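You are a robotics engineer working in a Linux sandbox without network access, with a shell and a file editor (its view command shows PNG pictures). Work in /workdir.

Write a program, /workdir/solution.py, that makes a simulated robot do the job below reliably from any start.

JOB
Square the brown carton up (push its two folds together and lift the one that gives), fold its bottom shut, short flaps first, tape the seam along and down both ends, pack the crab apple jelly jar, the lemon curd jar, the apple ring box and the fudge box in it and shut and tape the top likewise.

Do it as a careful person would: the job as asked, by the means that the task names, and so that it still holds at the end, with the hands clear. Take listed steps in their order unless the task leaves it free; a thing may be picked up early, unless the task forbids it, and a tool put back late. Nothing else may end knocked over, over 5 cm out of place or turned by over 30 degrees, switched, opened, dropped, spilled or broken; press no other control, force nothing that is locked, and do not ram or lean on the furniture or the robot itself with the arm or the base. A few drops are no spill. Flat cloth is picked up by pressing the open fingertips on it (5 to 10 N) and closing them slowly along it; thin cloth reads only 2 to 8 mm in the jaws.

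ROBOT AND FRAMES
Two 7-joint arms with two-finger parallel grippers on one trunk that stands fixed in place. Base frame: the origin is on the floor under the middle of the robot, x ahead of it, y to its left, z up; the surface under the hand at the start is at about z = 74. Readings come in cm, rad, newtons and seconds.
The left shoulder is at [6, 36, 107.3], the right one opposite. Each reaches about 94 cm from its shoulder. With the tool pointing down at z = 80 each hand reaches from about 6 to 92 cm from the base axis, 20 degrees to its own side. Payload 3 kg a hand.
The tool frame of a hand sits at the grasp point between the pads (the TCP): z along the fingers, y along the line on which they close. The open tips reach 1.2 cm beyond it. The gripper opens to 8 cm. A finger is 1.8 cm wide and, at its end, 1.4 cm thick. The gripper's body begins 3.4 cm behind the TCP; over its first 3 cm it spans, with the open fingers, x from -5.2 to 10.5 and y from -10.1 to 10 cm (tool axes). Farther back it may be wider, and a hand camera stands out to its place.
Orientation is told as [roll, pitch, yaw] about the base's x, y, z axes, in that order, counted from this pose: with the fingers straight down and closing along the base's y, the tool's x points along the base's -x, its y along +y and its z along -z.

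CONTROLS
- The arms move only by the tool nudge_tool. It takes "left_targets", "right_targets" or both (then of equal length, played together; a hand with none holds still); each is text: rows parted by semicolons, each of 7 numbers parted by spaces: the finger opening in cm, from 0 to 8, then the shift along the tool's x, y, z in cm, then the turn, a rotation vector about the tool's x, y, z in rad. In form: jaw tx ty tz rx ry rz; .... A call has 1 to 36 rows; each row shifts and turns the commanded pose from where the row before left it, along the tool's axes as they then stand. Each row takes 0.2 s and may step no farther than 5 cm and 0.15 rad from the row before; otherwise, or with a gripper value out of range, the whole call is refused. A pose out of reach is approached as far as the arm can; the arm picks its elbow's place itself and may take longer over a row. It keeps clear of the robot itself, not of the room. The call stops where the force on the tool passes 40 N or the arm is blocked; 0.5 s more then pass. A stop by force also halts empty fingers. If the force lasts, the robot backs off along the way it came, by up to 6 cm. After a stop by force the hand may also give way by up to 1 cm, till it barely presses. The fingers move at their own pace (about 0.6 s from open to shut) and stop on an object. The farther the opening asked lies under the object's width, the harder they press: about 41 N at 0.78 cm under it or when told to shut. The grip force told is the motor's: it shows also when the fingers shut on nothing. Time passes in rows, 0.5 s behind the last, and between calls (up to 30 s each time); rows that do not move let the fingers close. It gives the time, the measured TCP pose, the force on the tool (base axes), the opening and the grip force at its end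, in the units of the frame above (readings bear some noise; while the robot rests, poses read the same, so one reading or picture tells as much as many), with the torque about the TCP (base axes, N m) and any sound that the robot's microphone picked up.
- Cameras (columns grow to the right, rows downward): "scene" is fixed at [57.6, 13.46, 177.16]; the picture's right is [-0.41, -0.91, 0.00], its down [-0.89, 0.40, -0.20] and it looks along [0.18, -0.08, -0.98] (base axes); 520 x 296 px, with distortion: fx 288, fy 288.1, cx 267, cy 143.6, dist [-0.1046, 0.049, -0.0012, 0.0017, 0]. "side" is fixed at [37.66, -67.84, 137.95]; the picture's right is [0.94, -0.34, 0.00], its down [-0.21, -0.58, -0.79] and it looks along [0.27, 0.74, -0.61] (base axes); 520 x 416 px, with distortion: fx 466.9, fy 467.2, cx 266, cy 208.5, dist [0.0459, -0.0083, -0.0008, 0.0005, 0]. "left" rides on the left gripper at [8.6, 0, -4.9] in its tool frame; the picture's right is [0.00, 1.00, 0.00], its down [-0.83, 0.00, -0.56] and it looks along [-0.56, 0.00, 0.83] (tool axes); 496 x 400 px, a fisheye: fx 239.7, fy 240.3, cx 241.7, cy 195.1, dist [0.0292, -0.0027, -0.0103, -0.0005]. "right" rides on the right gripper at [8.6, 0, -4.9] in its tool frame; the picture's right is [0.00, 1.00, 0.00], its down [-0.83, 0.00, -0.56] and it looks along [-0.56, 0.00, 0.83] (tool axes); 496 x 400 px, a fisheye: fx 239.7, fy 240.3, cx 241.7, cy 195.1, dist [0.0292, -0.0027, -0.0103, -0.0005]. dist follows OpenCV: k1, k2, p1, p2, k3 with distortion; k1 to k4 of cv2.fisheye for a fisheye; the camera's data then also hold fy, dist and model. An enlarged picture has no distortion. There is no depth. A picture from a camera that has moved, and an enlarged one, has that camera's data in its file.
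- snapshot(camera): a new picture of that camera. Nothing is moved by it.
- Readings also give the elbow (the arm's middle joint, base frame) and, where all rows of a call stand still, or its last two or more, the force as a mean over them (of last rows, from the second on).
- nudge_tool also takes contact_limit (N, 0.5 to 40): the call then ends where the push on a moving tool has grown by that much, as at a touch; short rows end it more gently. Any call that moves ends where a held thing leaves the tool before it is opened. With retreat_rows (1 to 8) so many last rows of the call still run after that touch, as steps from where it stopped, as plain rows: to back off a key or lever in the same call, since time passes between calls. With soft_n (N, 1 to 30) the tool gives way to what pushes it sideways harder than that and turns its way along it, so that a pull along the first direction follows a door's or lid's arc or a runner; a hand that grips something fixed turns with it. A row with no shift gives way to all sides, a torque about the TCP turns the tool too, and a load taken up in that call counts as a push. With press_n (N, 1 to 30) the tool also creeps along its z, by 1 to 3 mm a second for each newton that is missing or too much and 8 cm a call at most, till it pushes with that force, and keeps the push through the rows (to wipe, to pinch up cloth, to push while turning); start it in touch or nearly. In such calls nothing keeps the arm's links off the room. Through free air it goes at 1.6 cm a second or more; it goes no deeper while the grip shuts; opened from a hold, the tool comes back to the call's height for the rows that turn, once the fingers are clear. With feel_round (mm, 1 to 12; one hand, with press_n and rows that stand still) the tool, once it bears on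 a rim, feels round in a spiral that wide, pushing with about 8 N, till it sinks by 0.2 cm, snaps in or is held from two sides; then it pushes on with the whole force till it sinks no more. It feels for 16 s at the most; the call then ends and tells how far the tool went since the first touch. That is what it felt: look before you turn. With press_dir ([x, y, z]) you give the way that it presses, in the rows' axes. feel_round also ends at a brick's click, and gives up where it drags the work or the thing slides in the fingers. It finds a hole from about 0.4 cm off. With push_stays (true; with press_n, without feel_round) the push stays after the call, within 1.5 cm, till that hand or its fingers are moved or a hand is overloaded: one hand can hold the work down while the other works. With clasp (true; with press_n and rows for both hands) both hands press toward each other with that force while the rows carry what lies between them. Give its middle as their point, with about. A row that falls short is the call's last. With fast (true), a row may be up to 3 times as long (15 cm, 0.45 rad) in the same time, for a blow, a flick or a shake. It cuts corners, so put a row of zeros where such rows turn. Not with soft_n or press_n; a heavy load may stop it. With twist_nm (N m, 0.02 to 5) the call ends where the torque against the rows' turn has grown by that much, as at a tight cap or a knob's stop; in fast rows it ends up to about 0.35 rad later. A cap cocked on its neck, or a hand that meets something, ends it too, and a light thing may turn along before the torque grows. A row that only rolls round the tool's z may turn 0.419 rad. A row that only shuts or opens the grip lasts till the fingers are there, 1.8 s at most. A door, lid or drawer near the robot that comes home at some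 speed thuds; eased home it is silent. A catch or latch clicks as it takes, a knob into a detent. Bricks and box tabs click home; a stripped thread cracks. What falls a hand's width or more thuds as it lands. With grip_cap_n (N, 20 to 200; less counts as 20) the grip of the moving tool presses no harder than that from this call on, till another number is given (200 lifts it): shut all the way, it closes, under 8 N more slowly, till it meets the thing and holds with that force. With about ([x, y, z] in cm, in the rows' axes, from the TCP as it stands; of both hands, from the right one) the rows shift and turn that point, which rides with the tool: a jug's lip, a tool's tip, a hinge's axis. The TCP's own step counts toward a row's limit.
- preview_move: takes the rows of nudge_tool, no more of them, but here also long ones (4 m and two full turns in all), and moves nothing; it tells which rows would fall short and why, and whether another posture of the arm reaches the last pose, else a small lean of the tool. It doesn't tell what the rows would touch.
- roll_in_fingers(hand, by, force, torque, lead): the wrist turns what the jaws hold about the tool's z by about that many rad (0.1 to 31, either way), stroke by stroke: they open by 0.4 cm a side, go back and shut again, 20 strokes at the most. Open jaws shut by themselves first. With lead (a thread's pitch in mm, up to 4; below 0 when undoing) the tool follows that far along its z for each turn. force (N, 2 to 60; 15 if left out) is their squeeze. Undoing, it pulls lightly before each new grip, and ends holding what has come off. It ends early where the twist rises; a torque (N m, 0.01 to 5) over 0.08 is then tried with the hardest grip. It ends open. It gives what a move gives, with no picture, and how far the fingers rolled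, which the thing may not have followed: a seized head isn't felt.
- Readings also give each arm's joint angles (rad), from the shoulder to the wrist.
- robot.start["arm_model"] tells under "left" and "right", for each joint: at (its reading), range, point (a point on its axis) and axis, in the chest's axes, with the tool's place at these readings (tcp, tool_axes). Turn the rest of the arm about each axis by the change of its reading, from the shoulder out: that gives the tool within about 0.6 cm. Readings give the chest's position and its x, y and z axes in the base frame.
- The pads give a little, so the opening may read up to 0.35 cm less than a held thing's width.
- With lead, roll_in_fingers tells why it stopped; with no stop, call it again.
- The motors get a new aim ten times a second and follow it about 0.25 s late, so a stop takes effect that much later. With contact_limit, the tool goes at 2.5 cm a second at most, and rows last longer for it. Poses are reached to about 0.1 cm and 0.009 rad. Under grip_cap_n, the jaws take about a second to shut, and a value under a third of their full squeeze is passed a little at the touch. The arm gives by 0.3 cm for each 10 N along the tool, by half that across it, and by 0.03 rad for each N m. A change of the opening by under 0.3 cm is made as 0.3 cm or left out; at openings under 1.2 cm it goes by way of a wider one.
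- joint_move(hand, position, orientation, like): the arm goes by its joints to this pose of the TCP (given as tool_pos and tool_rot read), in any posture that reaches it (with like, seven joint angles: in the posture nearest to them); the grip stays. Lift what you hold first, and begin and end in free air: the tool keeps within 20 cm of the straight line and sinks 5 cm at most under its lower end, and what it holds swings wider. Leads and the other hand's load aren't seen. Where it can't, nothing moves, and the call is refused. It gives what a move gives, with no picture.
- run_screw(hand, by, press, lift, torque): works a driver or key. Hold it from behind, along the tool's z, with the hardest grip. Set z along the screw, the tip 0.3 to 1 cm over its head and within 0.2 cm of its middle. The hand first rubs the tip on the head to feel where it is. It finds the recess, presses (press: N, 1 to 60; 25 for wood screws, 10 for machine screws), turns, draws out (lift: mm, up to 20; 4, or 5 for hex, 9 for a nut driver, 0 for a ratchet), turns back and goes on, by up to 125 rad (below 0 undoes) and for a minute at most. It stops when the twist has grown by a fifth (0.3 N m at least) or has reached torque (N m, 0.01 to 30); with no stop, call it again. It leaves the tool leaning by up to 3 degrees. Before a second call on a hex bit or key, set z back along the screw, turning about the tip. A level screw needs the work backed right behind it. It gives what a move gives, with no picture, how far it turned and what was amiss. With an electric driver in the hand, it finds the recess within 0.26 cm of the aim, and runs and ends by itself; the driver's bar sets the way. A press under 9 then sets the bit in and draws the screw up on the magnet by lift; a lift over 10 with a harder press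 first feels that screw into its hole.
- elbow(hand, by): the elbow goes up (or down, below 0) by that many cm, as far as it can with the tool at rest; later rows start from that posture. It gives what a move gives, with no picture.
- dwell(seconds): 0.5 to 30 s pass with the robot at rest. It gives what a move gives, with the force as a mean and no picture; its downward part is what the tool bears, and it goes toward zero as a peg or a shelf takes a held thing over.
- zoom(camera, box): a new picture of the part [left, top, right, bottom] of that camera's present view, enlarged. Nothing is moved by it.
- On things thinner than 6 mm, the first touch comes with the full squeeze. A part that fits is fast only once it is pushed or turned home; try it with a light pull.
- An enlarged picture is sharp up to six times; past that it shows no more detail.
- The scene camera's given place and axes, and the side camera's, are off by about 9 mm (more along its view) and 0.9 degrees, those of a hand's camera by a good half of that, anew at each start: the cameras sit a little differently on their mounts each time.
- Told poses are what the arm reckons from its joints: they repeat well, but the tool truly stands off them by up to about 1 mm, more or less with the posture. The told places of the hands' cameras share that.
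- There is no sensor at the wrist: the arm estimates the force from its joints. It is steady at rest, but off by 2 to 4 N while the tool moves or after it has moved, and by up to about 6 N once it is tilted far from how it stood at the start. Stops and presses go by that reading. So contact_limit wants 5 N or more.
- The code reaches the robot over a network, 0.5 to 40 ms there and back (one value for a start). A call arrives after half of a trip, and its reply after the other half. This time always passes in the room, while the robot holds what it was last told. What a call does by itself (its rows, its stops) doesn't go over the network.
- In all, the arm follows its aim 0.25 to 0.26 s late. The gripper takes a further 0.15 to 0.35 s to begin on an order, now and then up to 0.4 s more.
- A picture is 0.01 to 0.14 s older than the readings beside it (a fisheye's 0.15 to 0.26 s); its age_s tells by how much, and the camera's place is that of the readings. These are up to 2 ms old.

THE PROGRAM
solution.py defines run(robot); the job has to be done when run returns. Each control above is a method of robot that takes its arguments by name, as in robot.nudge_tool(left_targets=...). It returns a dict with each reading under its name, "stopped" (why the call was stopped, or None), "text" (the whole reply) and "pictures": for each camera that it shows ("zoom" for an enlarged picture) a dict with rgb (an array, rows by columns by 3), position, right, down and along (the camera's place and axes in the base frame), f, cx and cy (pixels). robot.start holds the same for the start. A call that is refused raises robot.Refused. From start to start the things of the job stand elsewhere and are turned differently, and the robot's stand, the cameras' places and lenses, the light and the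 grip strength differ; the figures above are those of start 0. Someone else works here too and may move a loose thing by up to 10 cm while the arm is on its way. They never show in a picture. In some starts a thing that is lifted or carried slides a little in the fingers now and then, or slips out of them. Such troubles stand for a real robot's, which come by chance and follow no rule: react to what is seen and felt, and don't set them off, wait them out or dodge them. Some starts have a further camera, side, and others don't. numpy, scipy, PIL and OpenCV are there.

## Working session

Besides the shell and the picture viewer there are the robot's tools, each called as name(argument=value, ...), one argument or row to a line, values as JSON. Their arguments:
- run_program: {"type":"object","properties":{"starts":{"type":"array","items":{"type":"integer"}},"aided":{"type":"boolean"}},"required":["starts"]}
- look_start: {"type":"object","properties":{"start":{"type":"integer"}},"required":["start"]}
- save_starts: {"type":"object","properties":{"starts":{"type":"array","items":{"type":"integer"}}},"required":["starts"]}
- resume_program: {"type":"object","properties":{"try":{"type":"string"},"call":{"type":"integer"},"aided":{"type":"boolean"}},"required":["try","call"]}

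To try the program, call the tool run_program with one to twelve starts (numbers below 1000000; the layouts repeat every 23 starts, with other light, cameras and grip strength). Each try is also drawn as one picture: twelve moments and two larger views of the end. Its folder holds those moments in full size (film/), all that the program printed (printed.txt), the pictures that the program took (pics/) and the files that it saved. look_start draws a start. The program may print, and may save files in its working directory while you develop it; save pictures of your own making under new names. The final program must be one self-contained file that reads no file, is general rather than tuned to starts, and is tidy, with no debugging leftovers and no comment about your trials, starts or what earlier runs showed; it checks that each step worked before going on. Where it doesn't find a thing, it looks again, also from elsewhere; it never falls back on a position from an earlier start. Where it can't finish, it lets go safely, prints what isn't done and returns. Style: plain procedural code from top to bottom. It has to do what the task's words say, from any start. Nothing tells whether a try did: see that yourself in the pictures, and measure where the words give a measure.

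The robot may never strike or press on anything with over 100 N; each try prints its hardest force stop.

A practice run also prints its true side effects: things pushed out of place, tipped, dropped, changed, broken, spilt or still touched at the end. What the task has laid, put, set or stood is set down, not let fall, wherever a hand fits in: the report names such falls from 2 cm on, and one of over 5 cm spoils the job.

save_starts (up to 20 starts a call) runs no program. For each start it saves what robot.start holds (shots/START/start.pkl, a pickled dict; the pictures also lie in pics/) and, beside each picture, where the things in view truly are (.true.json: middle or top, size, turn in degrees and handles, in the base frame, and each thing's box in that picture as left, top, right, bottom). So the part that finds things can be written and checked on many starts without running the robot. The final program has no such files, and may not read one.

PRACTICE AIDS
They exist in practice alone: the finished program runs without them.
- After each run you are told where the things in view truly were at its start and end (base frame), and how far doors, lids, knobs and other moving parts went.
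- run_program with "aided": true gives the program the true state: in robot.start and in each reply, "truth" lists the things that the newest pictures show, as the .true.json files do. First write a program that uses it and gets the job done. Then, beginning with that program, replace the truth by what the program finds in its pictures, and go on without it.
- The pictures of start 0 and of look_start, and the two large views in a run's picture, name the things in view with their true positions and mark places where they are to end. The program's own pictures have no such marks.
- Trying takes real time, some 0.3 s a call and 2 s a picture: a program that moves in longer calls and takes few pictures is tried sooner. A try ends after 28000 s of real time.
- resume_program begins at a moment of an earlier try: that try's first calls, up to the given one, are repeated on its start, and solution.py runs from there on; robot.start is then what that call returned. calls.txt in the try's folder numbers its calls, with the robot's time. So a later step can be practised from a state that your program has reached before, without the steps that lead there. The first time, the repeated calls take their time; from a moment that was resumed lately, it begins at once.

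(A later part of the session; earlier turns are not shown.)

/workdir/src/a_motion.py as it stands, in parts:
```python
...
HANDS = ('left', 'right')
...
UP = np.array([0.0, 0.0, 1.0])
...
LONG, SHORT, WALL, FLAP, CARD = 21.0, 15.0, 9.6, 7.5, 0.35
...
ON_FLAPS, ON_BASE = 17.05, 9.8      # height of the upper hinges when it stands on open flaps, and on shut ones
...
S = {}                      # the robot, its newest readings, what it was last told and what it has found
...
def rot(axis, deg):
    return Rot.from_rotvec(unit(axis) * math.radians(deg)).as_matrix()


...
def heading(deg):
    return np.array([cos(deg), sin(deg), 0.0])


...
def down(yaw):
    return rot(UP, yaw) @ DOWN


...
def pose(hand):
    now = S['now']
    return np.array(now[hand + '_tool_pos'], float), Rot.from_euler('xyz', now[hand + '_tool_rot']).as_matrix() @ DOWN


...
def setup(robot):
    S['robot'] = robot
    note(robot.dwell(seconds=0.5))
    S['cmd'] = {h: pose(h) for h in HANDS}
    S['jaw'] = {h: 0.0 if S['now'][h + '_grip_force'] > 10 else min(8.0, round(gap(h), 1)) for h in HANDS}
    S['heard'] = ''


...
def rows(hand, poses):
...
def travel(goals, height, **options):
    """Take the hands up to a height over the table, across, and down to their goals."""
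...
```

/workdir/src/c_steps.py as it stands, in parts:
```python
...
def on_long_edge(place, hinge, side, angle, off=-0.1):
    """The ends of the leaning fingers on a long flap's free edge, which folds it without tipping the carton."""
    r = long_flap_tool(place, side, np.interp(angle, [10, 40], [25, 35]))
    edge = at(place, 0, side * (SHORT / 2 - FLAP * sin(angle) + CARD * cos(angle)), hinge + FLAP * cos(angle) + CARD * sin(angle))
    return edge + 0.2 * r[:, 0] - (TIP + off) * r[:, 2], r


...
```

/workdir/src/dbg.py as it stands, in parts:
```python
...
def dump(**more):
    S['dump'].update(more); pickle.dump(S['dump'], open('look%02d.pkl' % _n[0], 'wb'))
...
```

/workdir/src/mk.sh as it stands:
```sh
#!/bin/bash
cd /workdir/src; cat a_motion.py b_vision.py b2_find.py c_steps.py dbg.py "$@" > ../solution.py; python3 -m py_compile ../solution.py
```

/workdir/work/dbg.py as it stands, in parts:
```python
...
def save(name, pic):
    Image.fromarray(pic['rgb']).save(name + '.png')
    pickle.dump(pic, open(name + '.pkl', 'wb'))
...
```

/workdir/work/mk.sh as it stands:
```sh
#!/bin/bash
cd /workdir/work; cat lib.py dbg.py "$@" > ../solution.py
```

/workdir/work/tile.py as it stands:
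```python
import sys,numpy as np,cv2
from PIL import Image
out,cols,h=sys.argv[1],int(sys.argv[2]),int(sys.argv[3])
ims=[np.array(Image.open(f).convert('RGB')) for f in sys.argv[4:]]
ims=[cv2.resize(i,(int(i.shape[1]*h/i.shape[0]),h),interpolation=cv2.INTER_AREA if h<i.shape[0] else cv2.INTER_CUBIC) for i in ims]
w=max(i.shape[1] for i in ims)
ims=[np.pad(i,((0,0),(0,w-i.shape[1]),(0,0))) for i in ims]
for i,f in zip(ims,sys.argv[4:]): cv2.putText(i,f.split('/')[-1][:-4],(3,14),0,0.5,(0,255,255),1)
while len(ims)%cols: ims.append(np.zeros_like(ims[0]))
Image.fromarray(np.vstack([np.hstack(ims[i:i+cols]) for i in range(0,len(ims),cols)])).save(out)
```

run_program(
  starts=[24],
  aided=true,
)

```text
start 24: the program ran to its end; ended at 308 s after 157 calls; force stops 0; side effects: none; picture: runs/056_start24/film.png
truly, at the start (base frame, cm): brown carton middle [70.0, 3.7, 74.2], turned -77.0 degrees; crab apple jelly jar middle [73.1, 24.5, 77.1], turned -38.0 degrees; brown carton inside top [65.9, 2.7, 81.8], turned -77.0 degrees; lemon curd jar middle [84.3, -23.4, 77.1], turned 99.0 degrees; apple ring box middle [90.6, 13.6, 77.0], turned -57.0 degrees; fudge box middle [76.0, -29.7, 76.0], turned -94.0 degrees; brown carton back bottom flap middle [65.0, -12.9, 75.1], turned to 0.0 degrees (shut 90.0, open 0.0); brown carton left bottom flap middle [61.2, 4.7, 74.8], turned to 0.0 degrees (shut 90.0, open 0.0); brown carton right bottom flap middle [66.1, -15.7, 74.4], turned to -0.0 degrees (shut 90.0, open 0.0); brown carton front bottom flap middle [61.6, 1.7, 74.2], turned to 0.0 degrees (shut 90.0, open 0.0); brown carton left wall middle [69.3, 6.6, 74.8], turned to 2.0 degrees (shut 90.0, open 0.0); brown carton back wall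 middle [73.4, -10.9, 75.1], turned to 178.0 degrees (shut 90.0, open 0.0); brown carton right wall middle [74.1, -13.9, 74.4], turned to 2.0 degrees (shut 90.0, open 0.0); brown carton left top flap middle [77.3, 8.5, 74.8], turned to 0.0 degrees (shut 90.0, open 0.0); brown carton front top flap middle [78.4, 5.7, 74.2], turned to 0.0 degrees (shut 90.0, open 0.0); brown carton back top flap middle [81.8, -8.9, 75.1], turned to 0.0 degrees (shut 90.0, open 0.0)
truly, at the end (base frame, cm): brown carton middle [65.7, 2.7, 86.4], turned -135.0 degrees; crab apple jelly jar middle [66.1, 57.0, 77.1], turned -17.0 degrees; brown carton inside top [71.1, -2.8, 90.6], turned -135.0 degrees; lemon curd jar middle [67.2, -61.0, 77.1], turned 94.0 degrees; apple ring box middle [65.3, 31.5, 77.0], turned 0.0 degrees; fudge box middle [76.0, -50.0, 76.0], turned 180.0 degrees; brown carton right bottom flap middle [65.9, -8.0, 92.2], turned to 68.8 degrees (shut 90.0, open 0.0); brown carton front bottom flap middle [65.7, 2.7, 95.0], turned to 0.1 degrees (shut 90.0, open 0.0); brown carton back bottom flap middle [76.3, -8.5, 95.0], turned to -0.1 degrees (shut 90.0, open 0.0); brown carton left bottom flap middle [76.0, 2.1, 92.2], turned to 68.8 degrees (shut 90.0, open 0.0); brown carton right wall middle [63.4, -10.4, 86.4], turned to 88.8 degrees (shut 90.0, open 0.0); brown carton left wall middle [78.6, 4.6, 86.4], turned to 88.8 degrees (shut 90.0, open 0.0); brown carton back wall middle [76.3, -8.5, 86.4], turned to 91.2 degrees (shut 90.0, open 0.0); brown carton right top flap middle [63.3, -10.4, 78.2], turned to 0.0 degrees (shut 90.0, open 0.0); brown carton left top flap middle [78.6, 4.6, 78.2], turned to 0.0 degrees (shut 90.0, open 0.0); brown carton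 front top flap middle [65.7, 2.6, 77.8], turned to 1.0 degrees (shut 90.0, open 0.0)
truly, parts that move: brown carton back bottom flap turns from 90 (shut) to 0 (open) degrees: 0 at the start, -0.8 to 0 on the way, -0.1 at the end; brown carton left bottom flap turns from 90 (shut) to 0 (open) degrees: 0 at the start, 0 to 115.1 on the way, 68.8 at the end; brown carton right bottom flap turns from 90 (shut) to 0 (open) degrees: -0 at the start, -0 to 115 on the way, 68.8 at the end; brown carton front bottom flap turns from 90 (shut) to 0 (open) degrees: 0 at the start, 0 to 0.1 on the way, 0.1 at the end; brown carton left wall turns from 90 (shut) to 0 (open) degrees: 2 at the start, 2 to 135 on the way, 88.8 at the end; brown carton back wall turns from 90 (shut) to 0 (open) degrees: 178 at the start, 45 to 178 on the way, 91.2 at the end; brown carton right wall turns from 90 (shut) to 0 (open) degrees: 2 at the start, 2 to 135 on the way, 88.8 at the end; brown carton left top flap turns from 90 (shut) to 0 (open) degrees: 0 at the start, 0 to 0 on the way, 0 at the end
19  0.03] q [0.3, -0.1, -0.1, 2.1, 0.3, 0.9, -1.0]
upright true [70.9, -11.1, 90.0, 0.0, 0.0, 0.1, -0.0, 0.0] err [-0.15, 0.03, -0.27, 1.02, 0.44, 1.05, 1.01, -0.44]
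  look 12 t209 l off [-0.   -0.05 -0.04] q [-0.0, 0.4, 0.3, 1.5, 0.3, 1.2, -1.5] r off [ 0.   -0.   -0.02] q [0.4, -0.1, -0.1, 2.1, 0.3, 0.9, -0.8]
upright true [70.9, -3.0, 45.0, -0.3, 0.0, 0.1, -0.0, -0.1] err [-0.07, 0.02, 0.13, -0.63, 1.4, 0.93, 1.17, 0.6]
shorts down t234 l F[1, 2, 4] d[-0.09, -0.03, 0.21] g7.99 r F[-2, -1, 5] d[0.09, 0.21, 0.2] g7.99 
  look 13 t243 l off [-0.02  0.    0.02] q [-0.0, 0.4, 0.3, 1.5, 0.3, 1.2, -1.5] r off [0.01 0.01 0.01] q [0.4, -0.1, -0.1, 2.1, 0.3, 0.8, -0.8]
upright true [70.9, -2.8, 44.6, -0.6, 68.8, 0.1, 68.8, -0.1] err [-0.14, -0.04, 0.3, -0.79, -11.83, 0.79, -0.31, 0.57]
held t252 l F[0, -1, 0] d[-0.03, 0.0, 0.06] g8.00 r F[0, 0, 3] d[0.06, 0.01, 0.12] g7.97 
Trouble: a move did not finish: left hand out of reach, approached as far as the arm can: row 8 (row 8: the arm would meet the other arm; short by 2.5 cm and 0.052 rad)
  look 14 t265 l off [-0.05  0.05 -0.01] q [-0.1, 0.4, 0.4, 1.5, 0.3, 1.2, -1.5] r off [-0.07 -0.    0.02] q [0.4, -0.1, -0.1, 2.1, 0.3, 0.8, -0.8]
upright true [70.9, -2.8, 44.6, -0.6, 68.8, 0.1, 68.8, -0.1] err [-0.06, -0.06, -0.11, -0.69, 17.58, 45.58, 18.34, 44.81]
held t274 l F[-1, 0, 1] d[-0.01, -0.02, 0.0] g5.98 r F[-2, 1, 2] d[0.09, 0.08, 0.16] g7.98 
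Trouble: a move did not finish: left hand out of reach, approached as far as the arm can: row 8 (row 8: the arm would meet the other arm; short by 2.5 cm and 0.052 rad)
  look 15 t286 l off [ 0.02 -0.02  0.02] q [0.0, 0.4, 0.2, 1.5, 0.3, 1.2, -1.5] r off [0.02 0.02 0.05] q [0.5, -0.1, -0.2, 2.1, 0.3, 0.8, -0.8]
upright true [71.0, -2.8, 44.6, -0.9, 68.8, 0.1, 68.8, -0.1] err [-0.14, -0.02, 0.47, -0.86, 17.62, 46.96, 18.7, 44.74]
held t296 l F[0, 1, 2] d[0.0, -0.01, 0.05] g6.02 r F[-4, 0, 2] d[0.03, -0.15, 0.0] g7.97 
Trouble: a move did not finish: left hand out of reach, approached as far as the arm can: row 8 (row 8: the arm would meet the other arm; short by 2.6 cm and 0.052 rad)
  look 16 t308 l off [ 0.01  0.05 -0.02] q [-0.0, 0.4, 0.3, 1.5, 0.3, 1.2, -1.5] r off [ 0.02 -0.06  0.03] q [0.5, -0.1, -0.2, 2.1, 0.3, 0.8, -0.8]
upright true [71.0, -2.9, 44.6, -1.2, 68.8, 0.1, 68.8, -0.1] err [0.28, -0.43, -3.66, 2.54, 17.6, 43.72, 17.74, 45.68]
FAILED the long flaps do not stay folded
failed t308 l F[-1, 0, 1] d[0.0, 0.0, 0.0] g6.03 r F[-1, -1, -2] d[0.0, 0.0, 0.0] g8.00
```

```bash
cd /workdir; head -62 runs/056_start24/printed.txt | cut -c1-210; grep -n "" runs/056_start24/calls.txt | sed -n '108,130p' | tr '\n' ';'
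```

```text
  look 1 t4 l off [-0.06  0.02 -0.02] q [0.1, -0.1, -0.1, 2.1, -0.0, 1.0, -0.0] r off [ 0.03  0.03 -0.01] q [0.2, -0.1, -0.1, 2.1, -0.0, 1.0, -0.0]
  look 2 t8 l off [ 0.03 -0.02  0.04] q [0.1, 0.2, 0.1, 1.9, 0.4, 0.9, -1.5] r off [-0.01  0.   -0.03] q [0.2, 0.2, 0.0, 1.9, 0.4, 0.9, -1.5]
  look 3 t12 l off [-0.03  0.04 -0.02] q [0.1, 0.8, 0.1, 1.0, 0.3, 1.5, -1.9] r off [ 0.   -0.01  0.  ] q [0.1, 0.8, 0.1, 1.0, 0.3, 1.5, -1.9]
mount {'left': [0.1, 0.13, 0.7, -0.25, 0.06, 0.02], 'right': [0.29, 0.12, 0.46, -0.52, -0.34, 0.02]} found 0.57 table (np.float64(59.0), np.float64(-70.0), np.float64(69.0))
flat true [71.7, -3.6, 103.3, 2.0] err [-0.06, -0.04, 0.04, 0.0]
gun true [75.4, 38.2, 5.0] err [-0.08, -0.3, 0.56]
fudge box true [76.0, -29.7, 86.0] err [-0.28, 0.14, 0.29]
apple ring box true [90.6, 13.6, -57.0] err None
crab apple jelly jar true [73.1, 24.5, 0.0] err [0.1, 0.37, 0.0]
lemon curd jar true [84.3, -23.4, 0.0] err [-0.33, 0.12, 0.0]
park crab apple jelly jar [66. 57.  0.] 1.1673350033442051
  look 4 t20 l off [0.   0.01 0.01] q [0.4, 0.6, -0.2, 1.7, 0.2, 0.8, -0.5]
crab apple jelly jar true [68.6, 29.2, 0.0] err [-0.05, -0.03, 0.0]
  look 5 t23 l off [0.01 0.01 0.01] q [0.4, 0.5, -0.3, 1.9, 0.2, 0.8, -0.5]
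crab apple jelly jar true [68.6, 29.2, 0.0] err [-0.09, -0.02, 0.0]
picked crab apple jelly jar t29 l F[0, 0, -2] d[-0.06, -0.04, 0.06] g4.92 r F[-1, 2, -1] d[-0.01, -0.04, -0.03] g8.00 
put crab apple jelly jar False [ 0.03 -0.01  0.1 ] t36 l F[-1, 2, -1] d[0.03, -0.01, 0.0] g4.92 r F[0, 1, -2] d[-0.01, -0.06, -0.02] g8.00 
park fudge box [ 76. -50.   0.] 1.297
  look 6 t42 r off [ 0.06  0.06 -0.04] q [0.2, 0.7, -0.1, 1.6, 0.1, 0.8, -1.5]
fudge box true [76.0, -29.7, 86.0] err [-0.11, -0.16, 0.73]
picked fudge box t48 l F[1, 0, -1] d[-0.01, -0.02, 0.04] g6.02 r F[-2, 0, 0] d[-0.06, -0.04, -0.01] g4.34 
put fudge box False [-0.07 -0.03  0.12] t56 l F[0, 1, 0] d[-0.02, -0.02, 0.05] g6.02 r F[-2, 0, -1] d[-0.07, -0.03, 0.02] g4.34 
park lemon curd jar [ 67. -61.   0.] 0.7830098088730408
  look 7 t62 r off [ 0.07 -0.08  0.03] q [0.4, 1.0, -0.3, 1.2, 0.3, 1.0, -0.1]
lemon curd jar true [84.3, -23.4, 0.0] err [-0.3, 0.18, 0.0]
picked lemon curd jar t68 l F[0, 1, 0] d[0.01, -0.04, -0.04] g6.02 r F[-2, -1, -3] d[-0.1, 0.01, -0.02] g4.93 
put lemon curd jar True [ 0.14 -0.02  0.63] t76 l F[-1, 0, 0] d[0.01, -0.01, 0.06] g6.02 r F[-1, 2, 0] d[0.0, 0.0, 0.0] g4.76 
park apple ring box [65. 32.  0.] 0.8816349229758498
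  look 8 t84 l off [-0.14 -0.1   0.11] q [0.3, 1.0, -0.1, 1.3, 0.2, 0.3, -0.8]
apple ring box true [90.6, 13.6, 123.0] err [0.31, -0.43, -0.77]
picked apple ring box t91 l F[-1, 1, -1] d[-0.03, -0.01, -0.1] g4.20 r F[-3, 0, 0] d[-0.03, 0.0, 0.0] g5.96 
put apple ring box False [ 0.13 -0.13  0.46] t99 l F[0, 2, 3] d[0.13, -0.13, 0.36] g4.13 r F[-2, 0, 0] d[-0.04, -0.01, 0.01] g5.96 
pressing t108 l F[-4, 2, 8] d[0.1, 0.05, 0.36] g7.01 r F[-3, 0, 9] d[0.2, -0.03, 0.43] g6.96 
  look 9 t117 l off [0.05 0.05 0.11] q [0.3, 0.6, 0.2, 1.4, 0.4, 0.9, -1.4] r off [ 0.1   0.02 -0.02] q [0.0, 0.0, -0.0, 2.3, 0.6, 0.6, -1.4]
lying true [71.1, -18.8, 89.4, 2.0] err [-0.13, -0.03, -0.15, 0.22]
preloaded t124 l F[-3, 27, 6] d[0.33, 1.4, 0.04] g5.99 r F[-1, -25, 0] d[0.02, -1.53, 0.08] g5.97 
opened t134 l F[-1, 6, 1] d[0.04, 0.14, 0.05] g5.99 r F[-3, -3, 11] d[0.1, -0.13, 0.64] g5.97 
over t143 l F[0, 1, 0] d[0.01, -0.05, 0.03] g5.99 r F[-3, -4, 10] d[0.11, -0.11, 0.49] g5.97 
  look 10 t158 l off [ 0.06 -0.03 -0.01] q [0.1, 0.5, 0.3, 1.4, 0.3, 1.1, -1.4] r off [ 0.04  0.04 -0.01] q [0.2, -0.1, -0.1, 2.2, 0.4, 0.8, -1.0]
lying true [71.1, -12.2, 89.4, 89.3] err [-0.13, -0.02, 0.03, -0.18]
clasped t168 l F[0, 13, 1] d[0.26, 0.77, 0.0] g5.00 r F[-1, -12, -5] d[0.01, -0.72, -0.04] g4.98 
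rolled t178 l F[0, 14, -2] d[0.27, 0.64, -0.11] g5.00 r F[-1, -10, -7] d[0.05, -0.81, -0.03] g4.97 
  look 11 t191 l off [ 0.03 -0.12 -0.05] q [0.1, 0.5, 0.3, 1.3, 0.3, 1.2, -1.3] r off [-0.03 -0.19  0.03] q [0.3, -0.1, -0.1, 2.1, 0.3, 0.9, -1.0]
upright true [70.9, -11.1, 90.0, 0.0, 0.0, 0.1, -0.0, 0.0] err [-0.15, 0.03, -0.27, 1.02, 0.44, 1.05, 1.01, -0.44]
  look 12 t209 l off [-0.   -0.05 -0.04] q [-0.0, 0.4, 0.3, 1.5, 0.3, 1.2, -1.5] r off [ 0.   -0.   -0.02] q [0.4, -0.1, -0.1, 2.1, 0.3, 0.9, -0.8]
upright true [70.9, -3.0, 45.0, -0.3, 0.0, 0.1, -0.0, -0.1] err [-0.07, 0.02, 0.13, -0.63, 1.4, 0.93, 1.17, 0.6]
shorts down t234 l F[1, 2, 4] d[-0.09, -0.03, 0.21] g7.99 r F[-2, -1, 5] d[0.09, 0.21, 0.2] g7.99 
  look 13 t243 l off [-0.02  0.    0.02] q [-0.0, 0.4, 0.3, 1.5, 0.3, 1.2, -1.5] r off [0.01 0.01 0.01] q [0.4, -0.1, -0.1, 2.1, 0.3, 0.8, -0.8]
upright true [70.9, -2.8, 44.6, -0.6, 68.8, 0.1, 68.8, -0.1] err [-0.14, -0.04, 0.3, -0.79, -11.83, 0.79, -0.31, 0.57]
held t252 l F[0, -1, 0] d[-0.03, 0.0, 0.06] g8.00 r F[0, 0, 3] d[0.06, 0.01, 0.12] g7.97 
Trouble: a move did not finish: left hand out of reach, approached as far as the arm can: row 8 (row 8: the arm would meet the other arm; short by 2.5 cm and 0.052 rad)
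  look 14 t265 l off [-0.05  0.05 -0.01] q [-0.1, 0.4, 0.4, 1.5, 0.3, 1.2, -1.5] r off [-0.07 -0.    0.02] q [0.4, -0.1, -0.1, 2.1, 0.3, 0.8, -0.8]
upright true [70.9, -2.8, 44.6, -0.6, 68.8, 0.1, 68.8, -0.1] err [-0.06, -0.06, -0.11, -0.69, 17.58, 45.58, 18.34, 44.81]
held t274 l F[-1, 0, 1] d[-0.01, -0.02, 0.0] g5.98 r F[-2, 1, 2] d[0.09, 0.08, 0.16] g7.98 
Trouble: a move did not finish: left hand out of reach, approached as far as the arm can: row 8 (row 8: the arm would meet the other arm; short by 2.5 cm and 0.052 rad)
  look 15 t286 l off [ 0.02 -0.02  0.02] q [0.0, 0.4, 0.2, 1.5, 0.3, 1.2, -1.5] r off [0.02 0.02 0.05] q [0.5, -0.1, -0.2, 2.1, 0.3, 0.8, -0.8]
upright true [71.0, -2.8, 44.6, -0.9, 68.8, 0.1, 68.8, -0.1] err [-0.14, -0.02, 0.47, -0.86, 17.62, 46.96, 18.7, 44.74]
held t296 l F[0, 1, 2] d[0.0, -0.01, 0.05] g6.02 r F[-4, 0, 2] d[0.03, -0.15, 0.0] g7.97 
Trouble: a move did not finish: left hand out of reach, approached as far as the arm can: row 8 (row 8: the arm would meet the other arm; short by 2.6 cm and 0.052 rad)
  look 16 t308 l off [ 0.01  0.05 -0.02] q [-0.0, 0.4, 0.3, 1.5, 0.3, 1.2, -1.5] r off [ 0.02 -0.06  0.03] q [0.5, -0.1, -0.2, 2.1, 0.3, 0.8, -0.8]
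upright true [71.0, -2.9, 44.6, -1.2, 68.8, 0.1, 68.8, -0.1] err [0.28, -0.43, -3.66, 2.54, 17.6, 43.72, 17.74, 45.68]
FAILED the long flaps do not stay folded
108:108 207.7 s nudge_tool;109:109 208.8 s dwell;110:110 208.8 s snapshot;111:111 208.8 s snapshot;112:112 214.3 s nudge_tool;113:113 221.3 s nudge_tool;114:114 233.8 s dwell;115:115 236.2 s nudge_tool;116:116 237.3 s nudge_tool;117:117 241.9 s nudge_tool;118:118 242.9 s dwell;119:119 243.0 s snapshot;120:120 243.0 s snapshot;121:121 246.3 s nudge_tool;122:122 249.8 s nudge_tool;123:123 252.4 s nudge_tool;124:124 255.9 s nudge_tool;125:125 257.1 s nudge_tool;126:126 258.2 s nudge_tool;127:127 258.9 s nudge_tool;128:128 260.3 s nudge_tool;129:129 263.9 s nudge_tool;130:130 264.9 s dwell;
```

View /workdir/runs/056_start24/film.png

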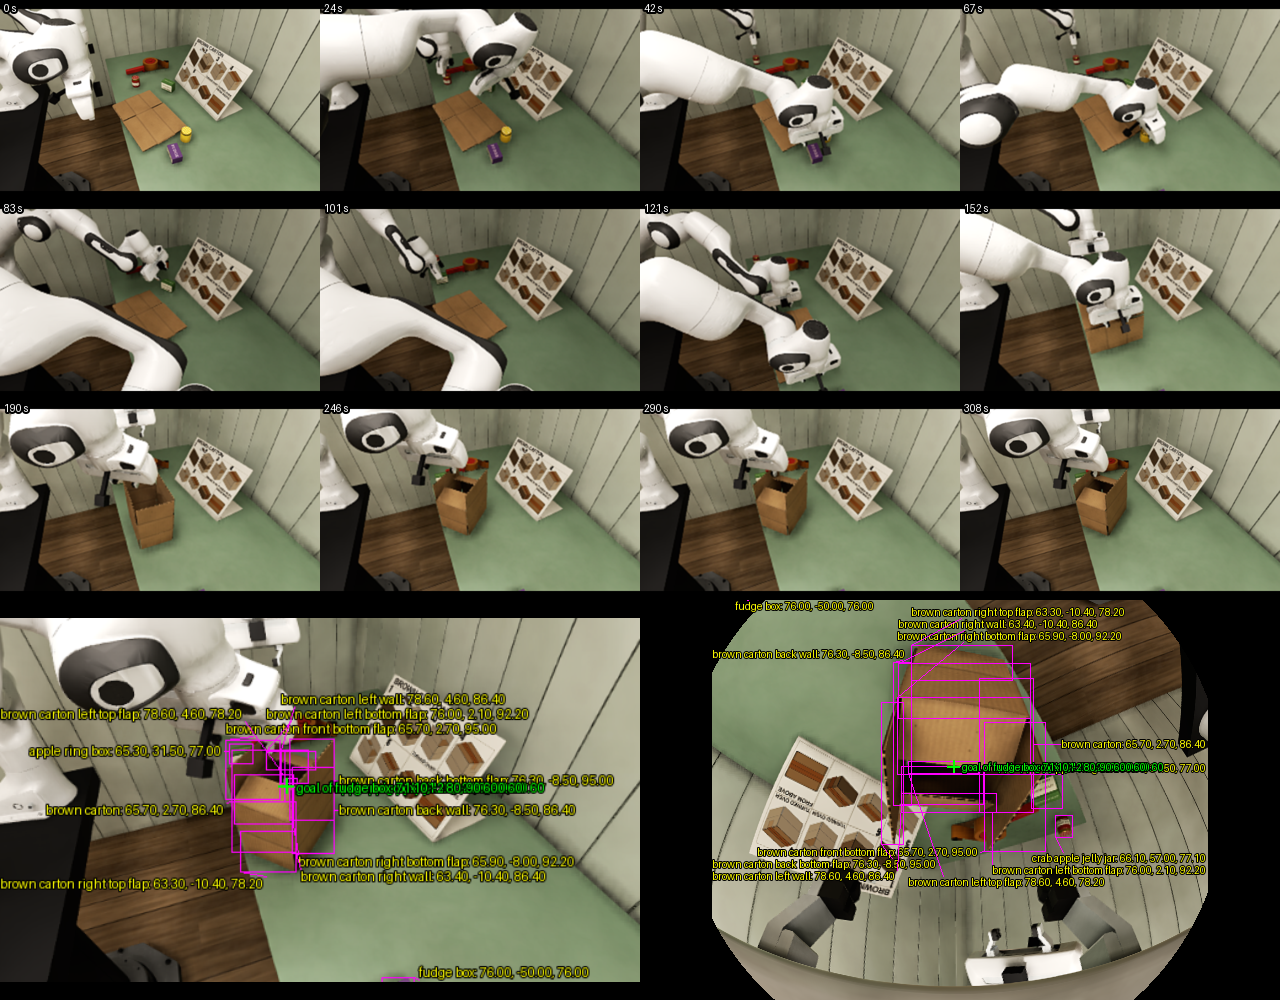

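```bash
cd /workdir; cat > src/t8.py <<'E'
def preview(hand, poses):
    t = S['robot'].preview_move(**{hand + '_targets': rows(hand, poses)})['text']
    return t.replace('\n', ' | ')[:260]
def run(robot):
    setup(robot)
    q = np.array([70.9, -2.8, 44.6, -0.6, 68.8, 0.1, 68.8, -0.1]); hinge = ON_FLAPS
    for h in HANDS: print(h, S['now'][h + '_joint angles'], S['now'][h + '_elbow'], pose(h)[0])
    g = on_long_edge(q, hinge, 1, 0, 2.0)
    print(g[0])
    for dz in (3, 0):
        for db in (6, 3, 0):
            print(dz, db, preview('left', [(g[0] + dz * UP + db * heading(135), g[1])]))
    try:
        travel({'left': g}, hinge + FLAP + 5, jaw=4)
    except Failed as e:
        print(S['now']['text'])
    for c in ('side', 'scene', 'left'):
        try: Image.fromarray(robot.snapshot(camera=c)['pictures'][c]['rgb']).save(c + '.png')
        except robot.Refused: pass
E
src/mk.sh t8.py
```

```text
(no output)
```

resume_program(
  try="056_start24",
  call=123,
)

```text
start 24: the program ran to its end; ended at 258 s after 11 calls; force stops 0; side effects: preserves carton left bottom is still touched; preserves carton right bottom is still touched; picture: runs/057_start24/film.png
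truly, at the start (base frame, cm): brown carton middle [70.0, 3.7, 74.2], turned -77.0 degrees; crab apple jelly jar middle [73.1, 24.5, 77.1], turned -38.0 degrees; brown carton inside top [65.9, 2.7, 81.8], turned -77.0 degrees; lemon curd jar middle [84.3, -23.4, 77.1], turned 99.0 degrees; apple ring box middle [90.6, 13.6, 77.0], turned -57.0 degrees; fudge box middle [76.0, -29.7, 76.0], turned -94.0 degrees; brown carton back bottom flap middle [65.0, -12.9, 75.1], turned to 0.0 degrees (shut 90.0, open 0.0); brown carton left bottom flap middle [61.2, 4.7, 74.8], turned to 0.0 degrees (shut 90.0, open 0.0); brown carton right bottom flap middle [66.1, -15.7, 74.4], turned to -0.0 degrees (shut 90.0, open 0.0); brown carton front bottom flap middle [61.6, 1.7, 74.2], turned to 0.0 degrees (shut 90.0, open 0.0); brown carton left wall middle [69.3, 6.6, 74.8], turned to 2.0 degrees (shut 90.0, open 0.0); brown carton back wall middle [73.4, -10.9, 75.1], turned to 178.0 degrees (shut 90.0, open 0.0); brown carton right wall middle [74.1, -13.9, 74.4], turned to 2.0 degrees (shut 90.0, open 0.0); brown carton left top flap middle [77.3, 8.5, 74.8], turned to 0.0 degrees (shut 90.0, open 0.0); brown carton front top flap middle [78.4, 5.7, 74.2], turned to 0.0 degrees (shut 90.0, open 0.0); brown carton back top flap middle [81.8, -8.9, 75.1], turned to 0.0 degrees (shut 90.0, open 0.0)
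truly, at the end (base frame, cm): brown carton middle [65.7, 2.7, 86.4], turned -135.0 degrees; lemon curd jar middle [67.2, -61.0, 77.1], turned 94.0 degrees; apple ring box middle [65.3, 31.5, 77.0], turned 0.0 degrees; fudge box middle [76.0, -50.0, 76.0], turned 180.0 degrees; brown carton back bottom flap middle [76.3, -8.4, 95.0], turned to -0.1 degrees (shut 90.0, open 0.0); brown carton back wall middle [76.3, -8.4, 86.4], turned to 90.9 degrees (shut 90.0, open 0.0); brown carton left bottom flap middle [75.8, 2.0, 90.8], turned to 89.8 degrees (shut 90.0, open 0.0); brown carton right bottom flap middle [66.1, -7.7, 90.8], turned to 89.9 degrees (shut 90.0, open 0.0); brown carton front bottom flap middle [65.7, 2.7, 95.0], turned to 0.1 degrees (shut 90.0, open 0.0); brown carton right wall middle [63.4, -10.4, 86.4], turned to 89.1 degrees (shut 90.0, open 0.0); brown carton back top flap middle [76.3, -8.4, 77.8], turned to 0.6 degrees (shut 90.0, open 0.0); brown carton left top flap middle [78.6, 4.6, 78.2], turned to 0.0 degrees (shut 90.0, open 0.0); brown carton right top flap middle [63.4, -10.4, 78.2], turned to 0.0 degrees (shut 90.0, open 0.0); brown carton front top flap middle [65.7, 2.6, 77.8], turned to 0.9 degrees (shut 90.0, open 0.0); carton leaflet middle [110.6, 2.2, 87.3], turned -83.0 degrees
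truly, parts that move: brown carton back bottom flap turns from 90 (shut) to 0 (open) degrees: 0 at the start, -0.8 to 0 on the way, -0.1 at the end; brown carton left bottom flap turns from 90 (shut) to 0 (open) degrees: 0 at the start, 0 to 115.1 on the way, 89.8 at the end; brown carton right bottom flap turns from 90 (shut) to 0 (open) degrees: -0 at the start, -0 to 115 on the way, 89.9 at the end; brown carton front bottom flap turns from 90 (shut) to 0 (open) degrees: 0 at the start, 0 to 0.1 on the way, 0.1 at the end; brown carton left wall turns from 90 (shut) to 0 (open) degrees: 2 at the start, 2 to 135 on the way, 89.1 at the end; brown carton back wall turns from 90 (shut) to 0 (open) degrees: 178 at the start, 45 to 178 on the way, 90.9 at the end; brown carton right wall turns from 90 (shut) to 0 (open) degrees: 2 at the start, 2 to 135 on the way, 89.1 at the end; brown carton left top flap turns from 90 (shut) to 0 (open) degrees: 0 at the start, 0 to 0 on the way, 0 at the end
left [-0.056, -0.12, 0.171, 2.234, 0.023, 1.03, -0.422] [10.4, 34.82, 139.59] [ 55.99  30.01 106.07]
right [0.429, 0.771, -0.019, 1.302, 0.014, 1.066, -1.937] [31.5, -24.49, 124.21] [74.  -5.9 92.2]
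[ 64.31124853   3.88139608 101.36566127]
3 6 every row is in reach
3 3 left hand would fall short: row 1 (row 1: the arm would meet the other arm; short by 0.6 cm and 0.017 rad; no clear posture reaches the last pose from here; it does with the tool turned by [-0.175, 0.175, -0.105] rad about the base axes)
3 0 left hand would fall short: row 1 (row 1: the arm would meet the other arm; short by 2.7 cm and 0.052 rad; no clear posture reaches the last pose from here; it does with the tool turned by [-0.506, -0.017, -0.157] rad about the base axes)
0 6 every row is in reach
0 3 every row is in reach
0 0 left hand would fall short: row 1 (row 1: the arm would meet the other arm; short by 1.7 cm and 0.035 rad; no clear posture reaches the last pose from here; it does with the tool turned by [-0.175, 0.175, -0.105] rad about the base axes)
time: 257.4
left_tool_pos: [63.51, 6.19, 103.73]
left_tool_rot: [-0.005, -0.393, -0.765]
left_contact_force: [0.0, 1.2, -0.1]
left_moment: [-0.19, -0.14, -0.16]
left_finger_gap: 3.98
left_grip_force: 0.0
left_joint angles: [0.141, 0.188, 0.333, 2.056, 0.117, 0.538, -0.398]
left_elbow: [19.09, 31.4, 136.89]
left hand out of reach, approached as far as the arm can: row 8 (row 8: the arm would meet the other arm; short by 2.5 cm and 0.052 rad)
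right_tool_pos: [74.01, -5.9, 92.2]
right_tool_rot: [0.0, 0.0, 2.345]
right_contact_force: [-0.2, -0.3, 3.1]
right_moment: [0.1, -0.07, 0.03]
right_finger_gap: 8.0
right_grip_force: 0.0
right_joint angles: [0.429, 0.771, -0.017, 1.302, 0.014, 1.066, -1.937]
right_elbow: [31.5, -24.49, 124.21]
left joints allow a turn about the tool's z of: [0.0, 0.0]
chest position: [0.0, -0.0, 107.29]
chest axes: [[1.0, -0.0001, 0.0001], [0.0001, 1.0, -0.0001], [-0.0001, 0.0001, 1.0]]
```

```bash
cd /workdir; python3 work/tile.py /tmp/a.png 3 480 runs/057_start24/side.png runs/057_start24/scene.png runs/057_start24/left.png; grep -n "hold(z)" -A2 runs/055_start42/solution.py | head; grep -n "left \[" runs/04[5-7]_start42/printed.txt | head; grep -n "right \[" runs/04[5-7]_start42/printed.txt runs/054_start42/printed.txt| head
```

```text
276:    def hold(z):
277-        return at(place, 0, -4.3, hinge + TIP + z), down(place[2] + 90)
278-
runs/047_start42/printed.txt:4:left [83.9, 8.7, 98.1] [0.04, 0.845, 0.403, 1.22, -0.129, 0.738, -3.592]
runs/047_start42/printed.txt:5:right [57.3, -17.8, 98.1] [0.218, 0.061, 0.202, 2.288, -0.642, 0.735, -1.466]
runs/054_start42/printed.txt:5:right [55.4, -17.6, 90.2] [-0.557, 0.36, 1.009, 2.299, -1.079, 0.838, -1.056]
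runs/054_start42/printed.txt:17:right [62.9, -8.5, 88.3] [-0.236, 0.538, 0.639, 2.112, -0.766, 0.312, 0.262]
```

View /tmp/a.png

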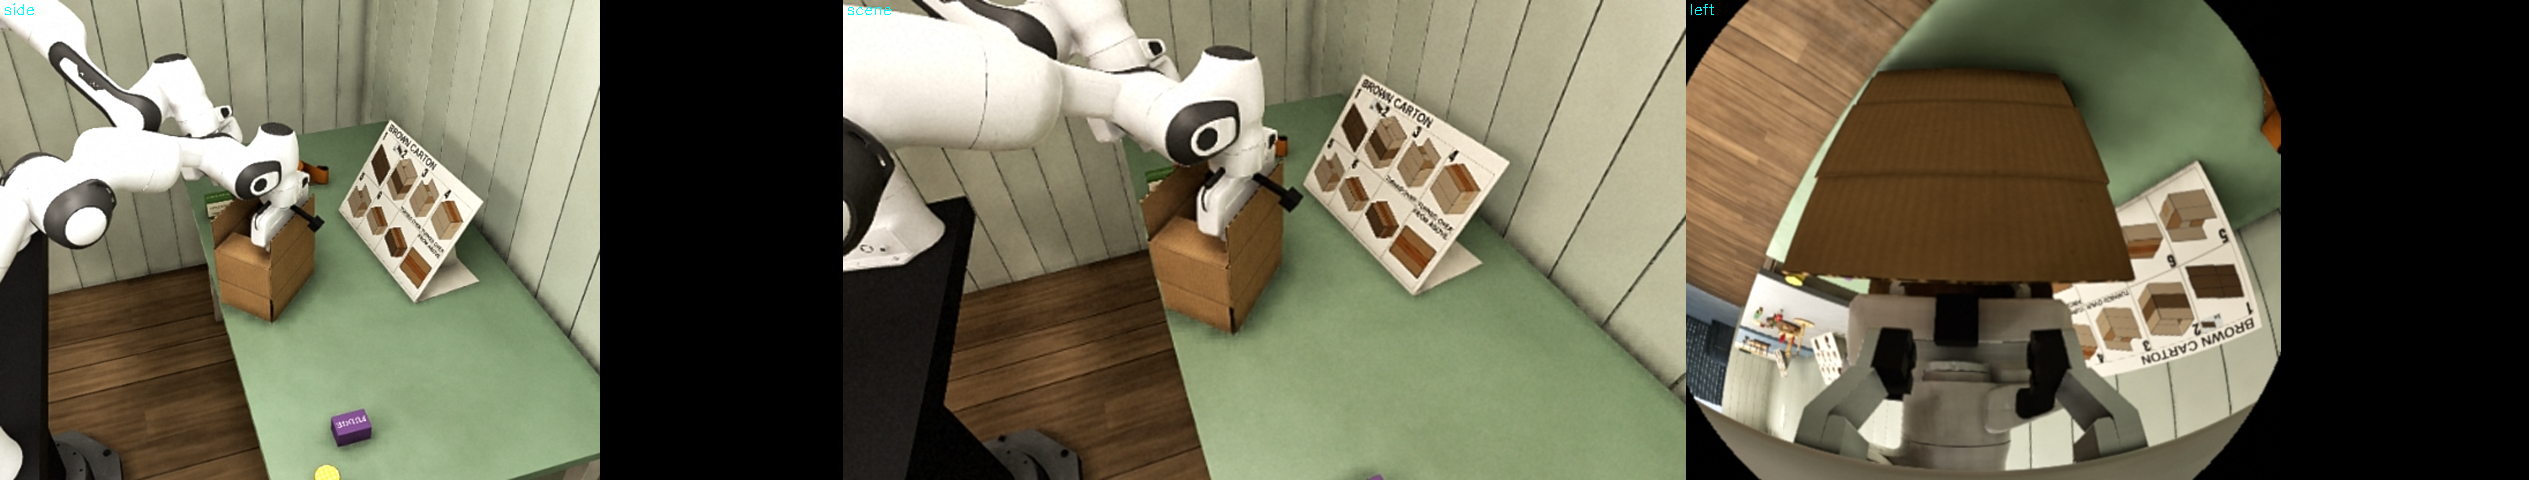

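```bash
cd /workdir; cat > src/t8.py <<'E'
def run(robot):
    setup(robot)
    rng = np.random.default_rng(1); out = []
    for k in range(420):
        c = [np.array([74, -6, 96.]), np.array([68, -8, 112.]), np.array([52, -15, 117.])][k % 3]
        d = heading(rng.uniform(70, 170)) * rng.uniform(4, 24) + UP * rng.uniform(-14, 10)
        r = rot(heading(rng.uniform(150, 260)), rng.uniform(0, 50)) @ down(rng.uniform(-150, 30))
        t = S['robot'].preview_move(left_targets=rows('left', [(c + d, r)]))['text']
        out.append((c + d, r, t))
    pickle.dump((out, {h: S['now'][h + '_joint angles'] for h in HANDS}), open('probe.pkl', 'wb'))
E
src/mk.sh t8.py
```

```text
(no output)
```

resume_program(
  try="056_start24",
  call=123,
)

```text
start 24: the program ran to its end; ended at 269 s after 421 calls; force stops 0; side effects: preserves carton left bottom is still touched; preserves carton right bottom is still touched; picture: runs/058_start24/film.png
truly, at the start (base frame, cm): brown carton middle [70.0, 3.7, 74.2], turned -77.0 degrees; crab apple jelly jar middle [73.1, 24.5, 77.1], turned -38.0 degrees; brown carton inside top [65.9, 2.7, 81.8], turned -77.0 degrees; lemon curd jar middle [84.3, -23.4, 77.1], turned 99.0 degrees; apple ring box middle [90.6, 13.6, 77.0], turned -57.0 degrees; fudge box middle [76.0, -29.7, 76.0], turned -94.0 degrees; brown carton back bottom flap middle [65.0, -12.9, 75.1], turned to 0.0 degrees (shut 90.0, open 0.0); brown carton left bottom flap middle [61.2, 4.7, 74.8], turned to 0.0 degrees (shut 90.0, open 0.0); brown carton right bottom flap middle [66.1, -15.7, 74.4], turned to -0.0 degrees (shut 90.0, open 0.0); brown carton front bottom flap middle [61.6, 1.7, 74.2], turned to 0.0 degrees (shut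 90.0, open 0.0); brown carton left wall middle [69.3, 6.6, 74.8], turned to 2.0 degrees (shut 90.0, open 0.0); brown carton back wall middle [73.4, -10.9, 75.1], turned to 178.0 degrees (shut 90.0, open 0.0); brown carton right wall middle [74.1, -13.9, 74.4], turned to 2.0 degrees (shut 90.0, open 0.0); brown carton left top flap middle [77.3, 8.5, 74.8], turned to 0.0 degrees (shut 90.0, open 0.0); brown carton front top flap middle [78.4, 5.7, 74.2], turned to 0.0 degrees (shut 90.0, open 0.0); brown carton back top flap middle [81.8, -8.9, 75.1], turned to 0.0 degrees (shut 90.0, open 0.0)
truly, at the end (base frame, cm): brown carton middle [65.6, 2.7, 86.4], turned -135.0 degrees; crab apple jelly jar middle [66.1, 57.0, 77.1], turned -17.0 degrees; brown carton inside top [71.0, -2.8, 90.6], turned -135.0 degrees; lemon curd jar middle [67.2, -61.0, 77.1], turned 94.0 degrees; apple ring box middle [65.3, 31.5, 77.0], turned 0.0 degrees; fudge box middle [76.0, -50.0, 76.0], turned 180.0 degrees; brown carton back bottom flap middle [76.3, -8.4, 95.0], turned to -0.1 degrees (shut 90.0, open 0.0); brown carton back wall middle [76.3, -8.4, 86.4], turned to 90.8 degrees (shut 90.0, open 0.0); brown carton left bottom flap middle [75.8, 2.0, 90.8], turned to 89.8 degrees (shut 90.0, open 0.0); brown carton right bottom flap middle [66.1, -7.7, 90.8], turned to 89.9 degrees (shut 90.0, open 0.0); brown carton front bottom flap middle [65.6, 2.7, 95.0], turned to 0.1 degrees (shut 90.0, open 0.0); brown carton left wall middle [78.6, 4.6, 86.4], turned to 89.2 degrees (shut 90.0, open 0.0); brown carton right wall middle [63.4, -10.4, 86.4], turned to 89.2 degrees (shut 90.0, open 0.0); brown carton back top flap middle [76.3, -8.4, 77.8], turned to 0.6 degrees (shut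 90.0, open 0.0); brown carton left top flap middle [78.6, 4.6, 78.2], turned to 0.0 degrees (shut 90.0, open 0.0); brown carton right top flap middle [63.4, -10.4, 78.2], turned to 0.0 degrees (shut 90.0, open 0.0)
truly, parts that move: brown carton back bottom flap turns from 90 (shut) to 0 (open) degrees: 0 at the start, -0.1 to 0 on the way, -0.1 at the end; brown carton left bottom flap turns from 90 (shut) to 0 (open) degrees: 0 at the start, 0 to 89.8 on the way, 89.8 at the end; brown carton right bottom flap turns from 90 (shut) to 0 (open) degrees: -0 at the start, -0 to 89.9 on the way, 89.9 at the end; brown carton front bottom flap turns from 90 (shut) to 0 (open) degrees: 0 at the start, 0 to 0.1 on the way, 0.1 at the end; brown carton left wall turns from 90 (shut) to 0 (open) degrees: 2 at the start, 2 to 89.2 on the way, 89.2 at the end; brown carton back wall turns from 90 (shut) to 0 (open) degrees: 178 at the start, 90.8 to 178 on the way, 90.8 at the end; brown carton right wall turns from 90 (shut) to 0 (open) degrees: 2 at the start, 2 to 89.2 on the way, 89.2 at the end; brown carton left top flap turns from 90 (shut) to 0 (open) degrees: 0 at the start, 0 to 0 on the way, 0 at the end
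```

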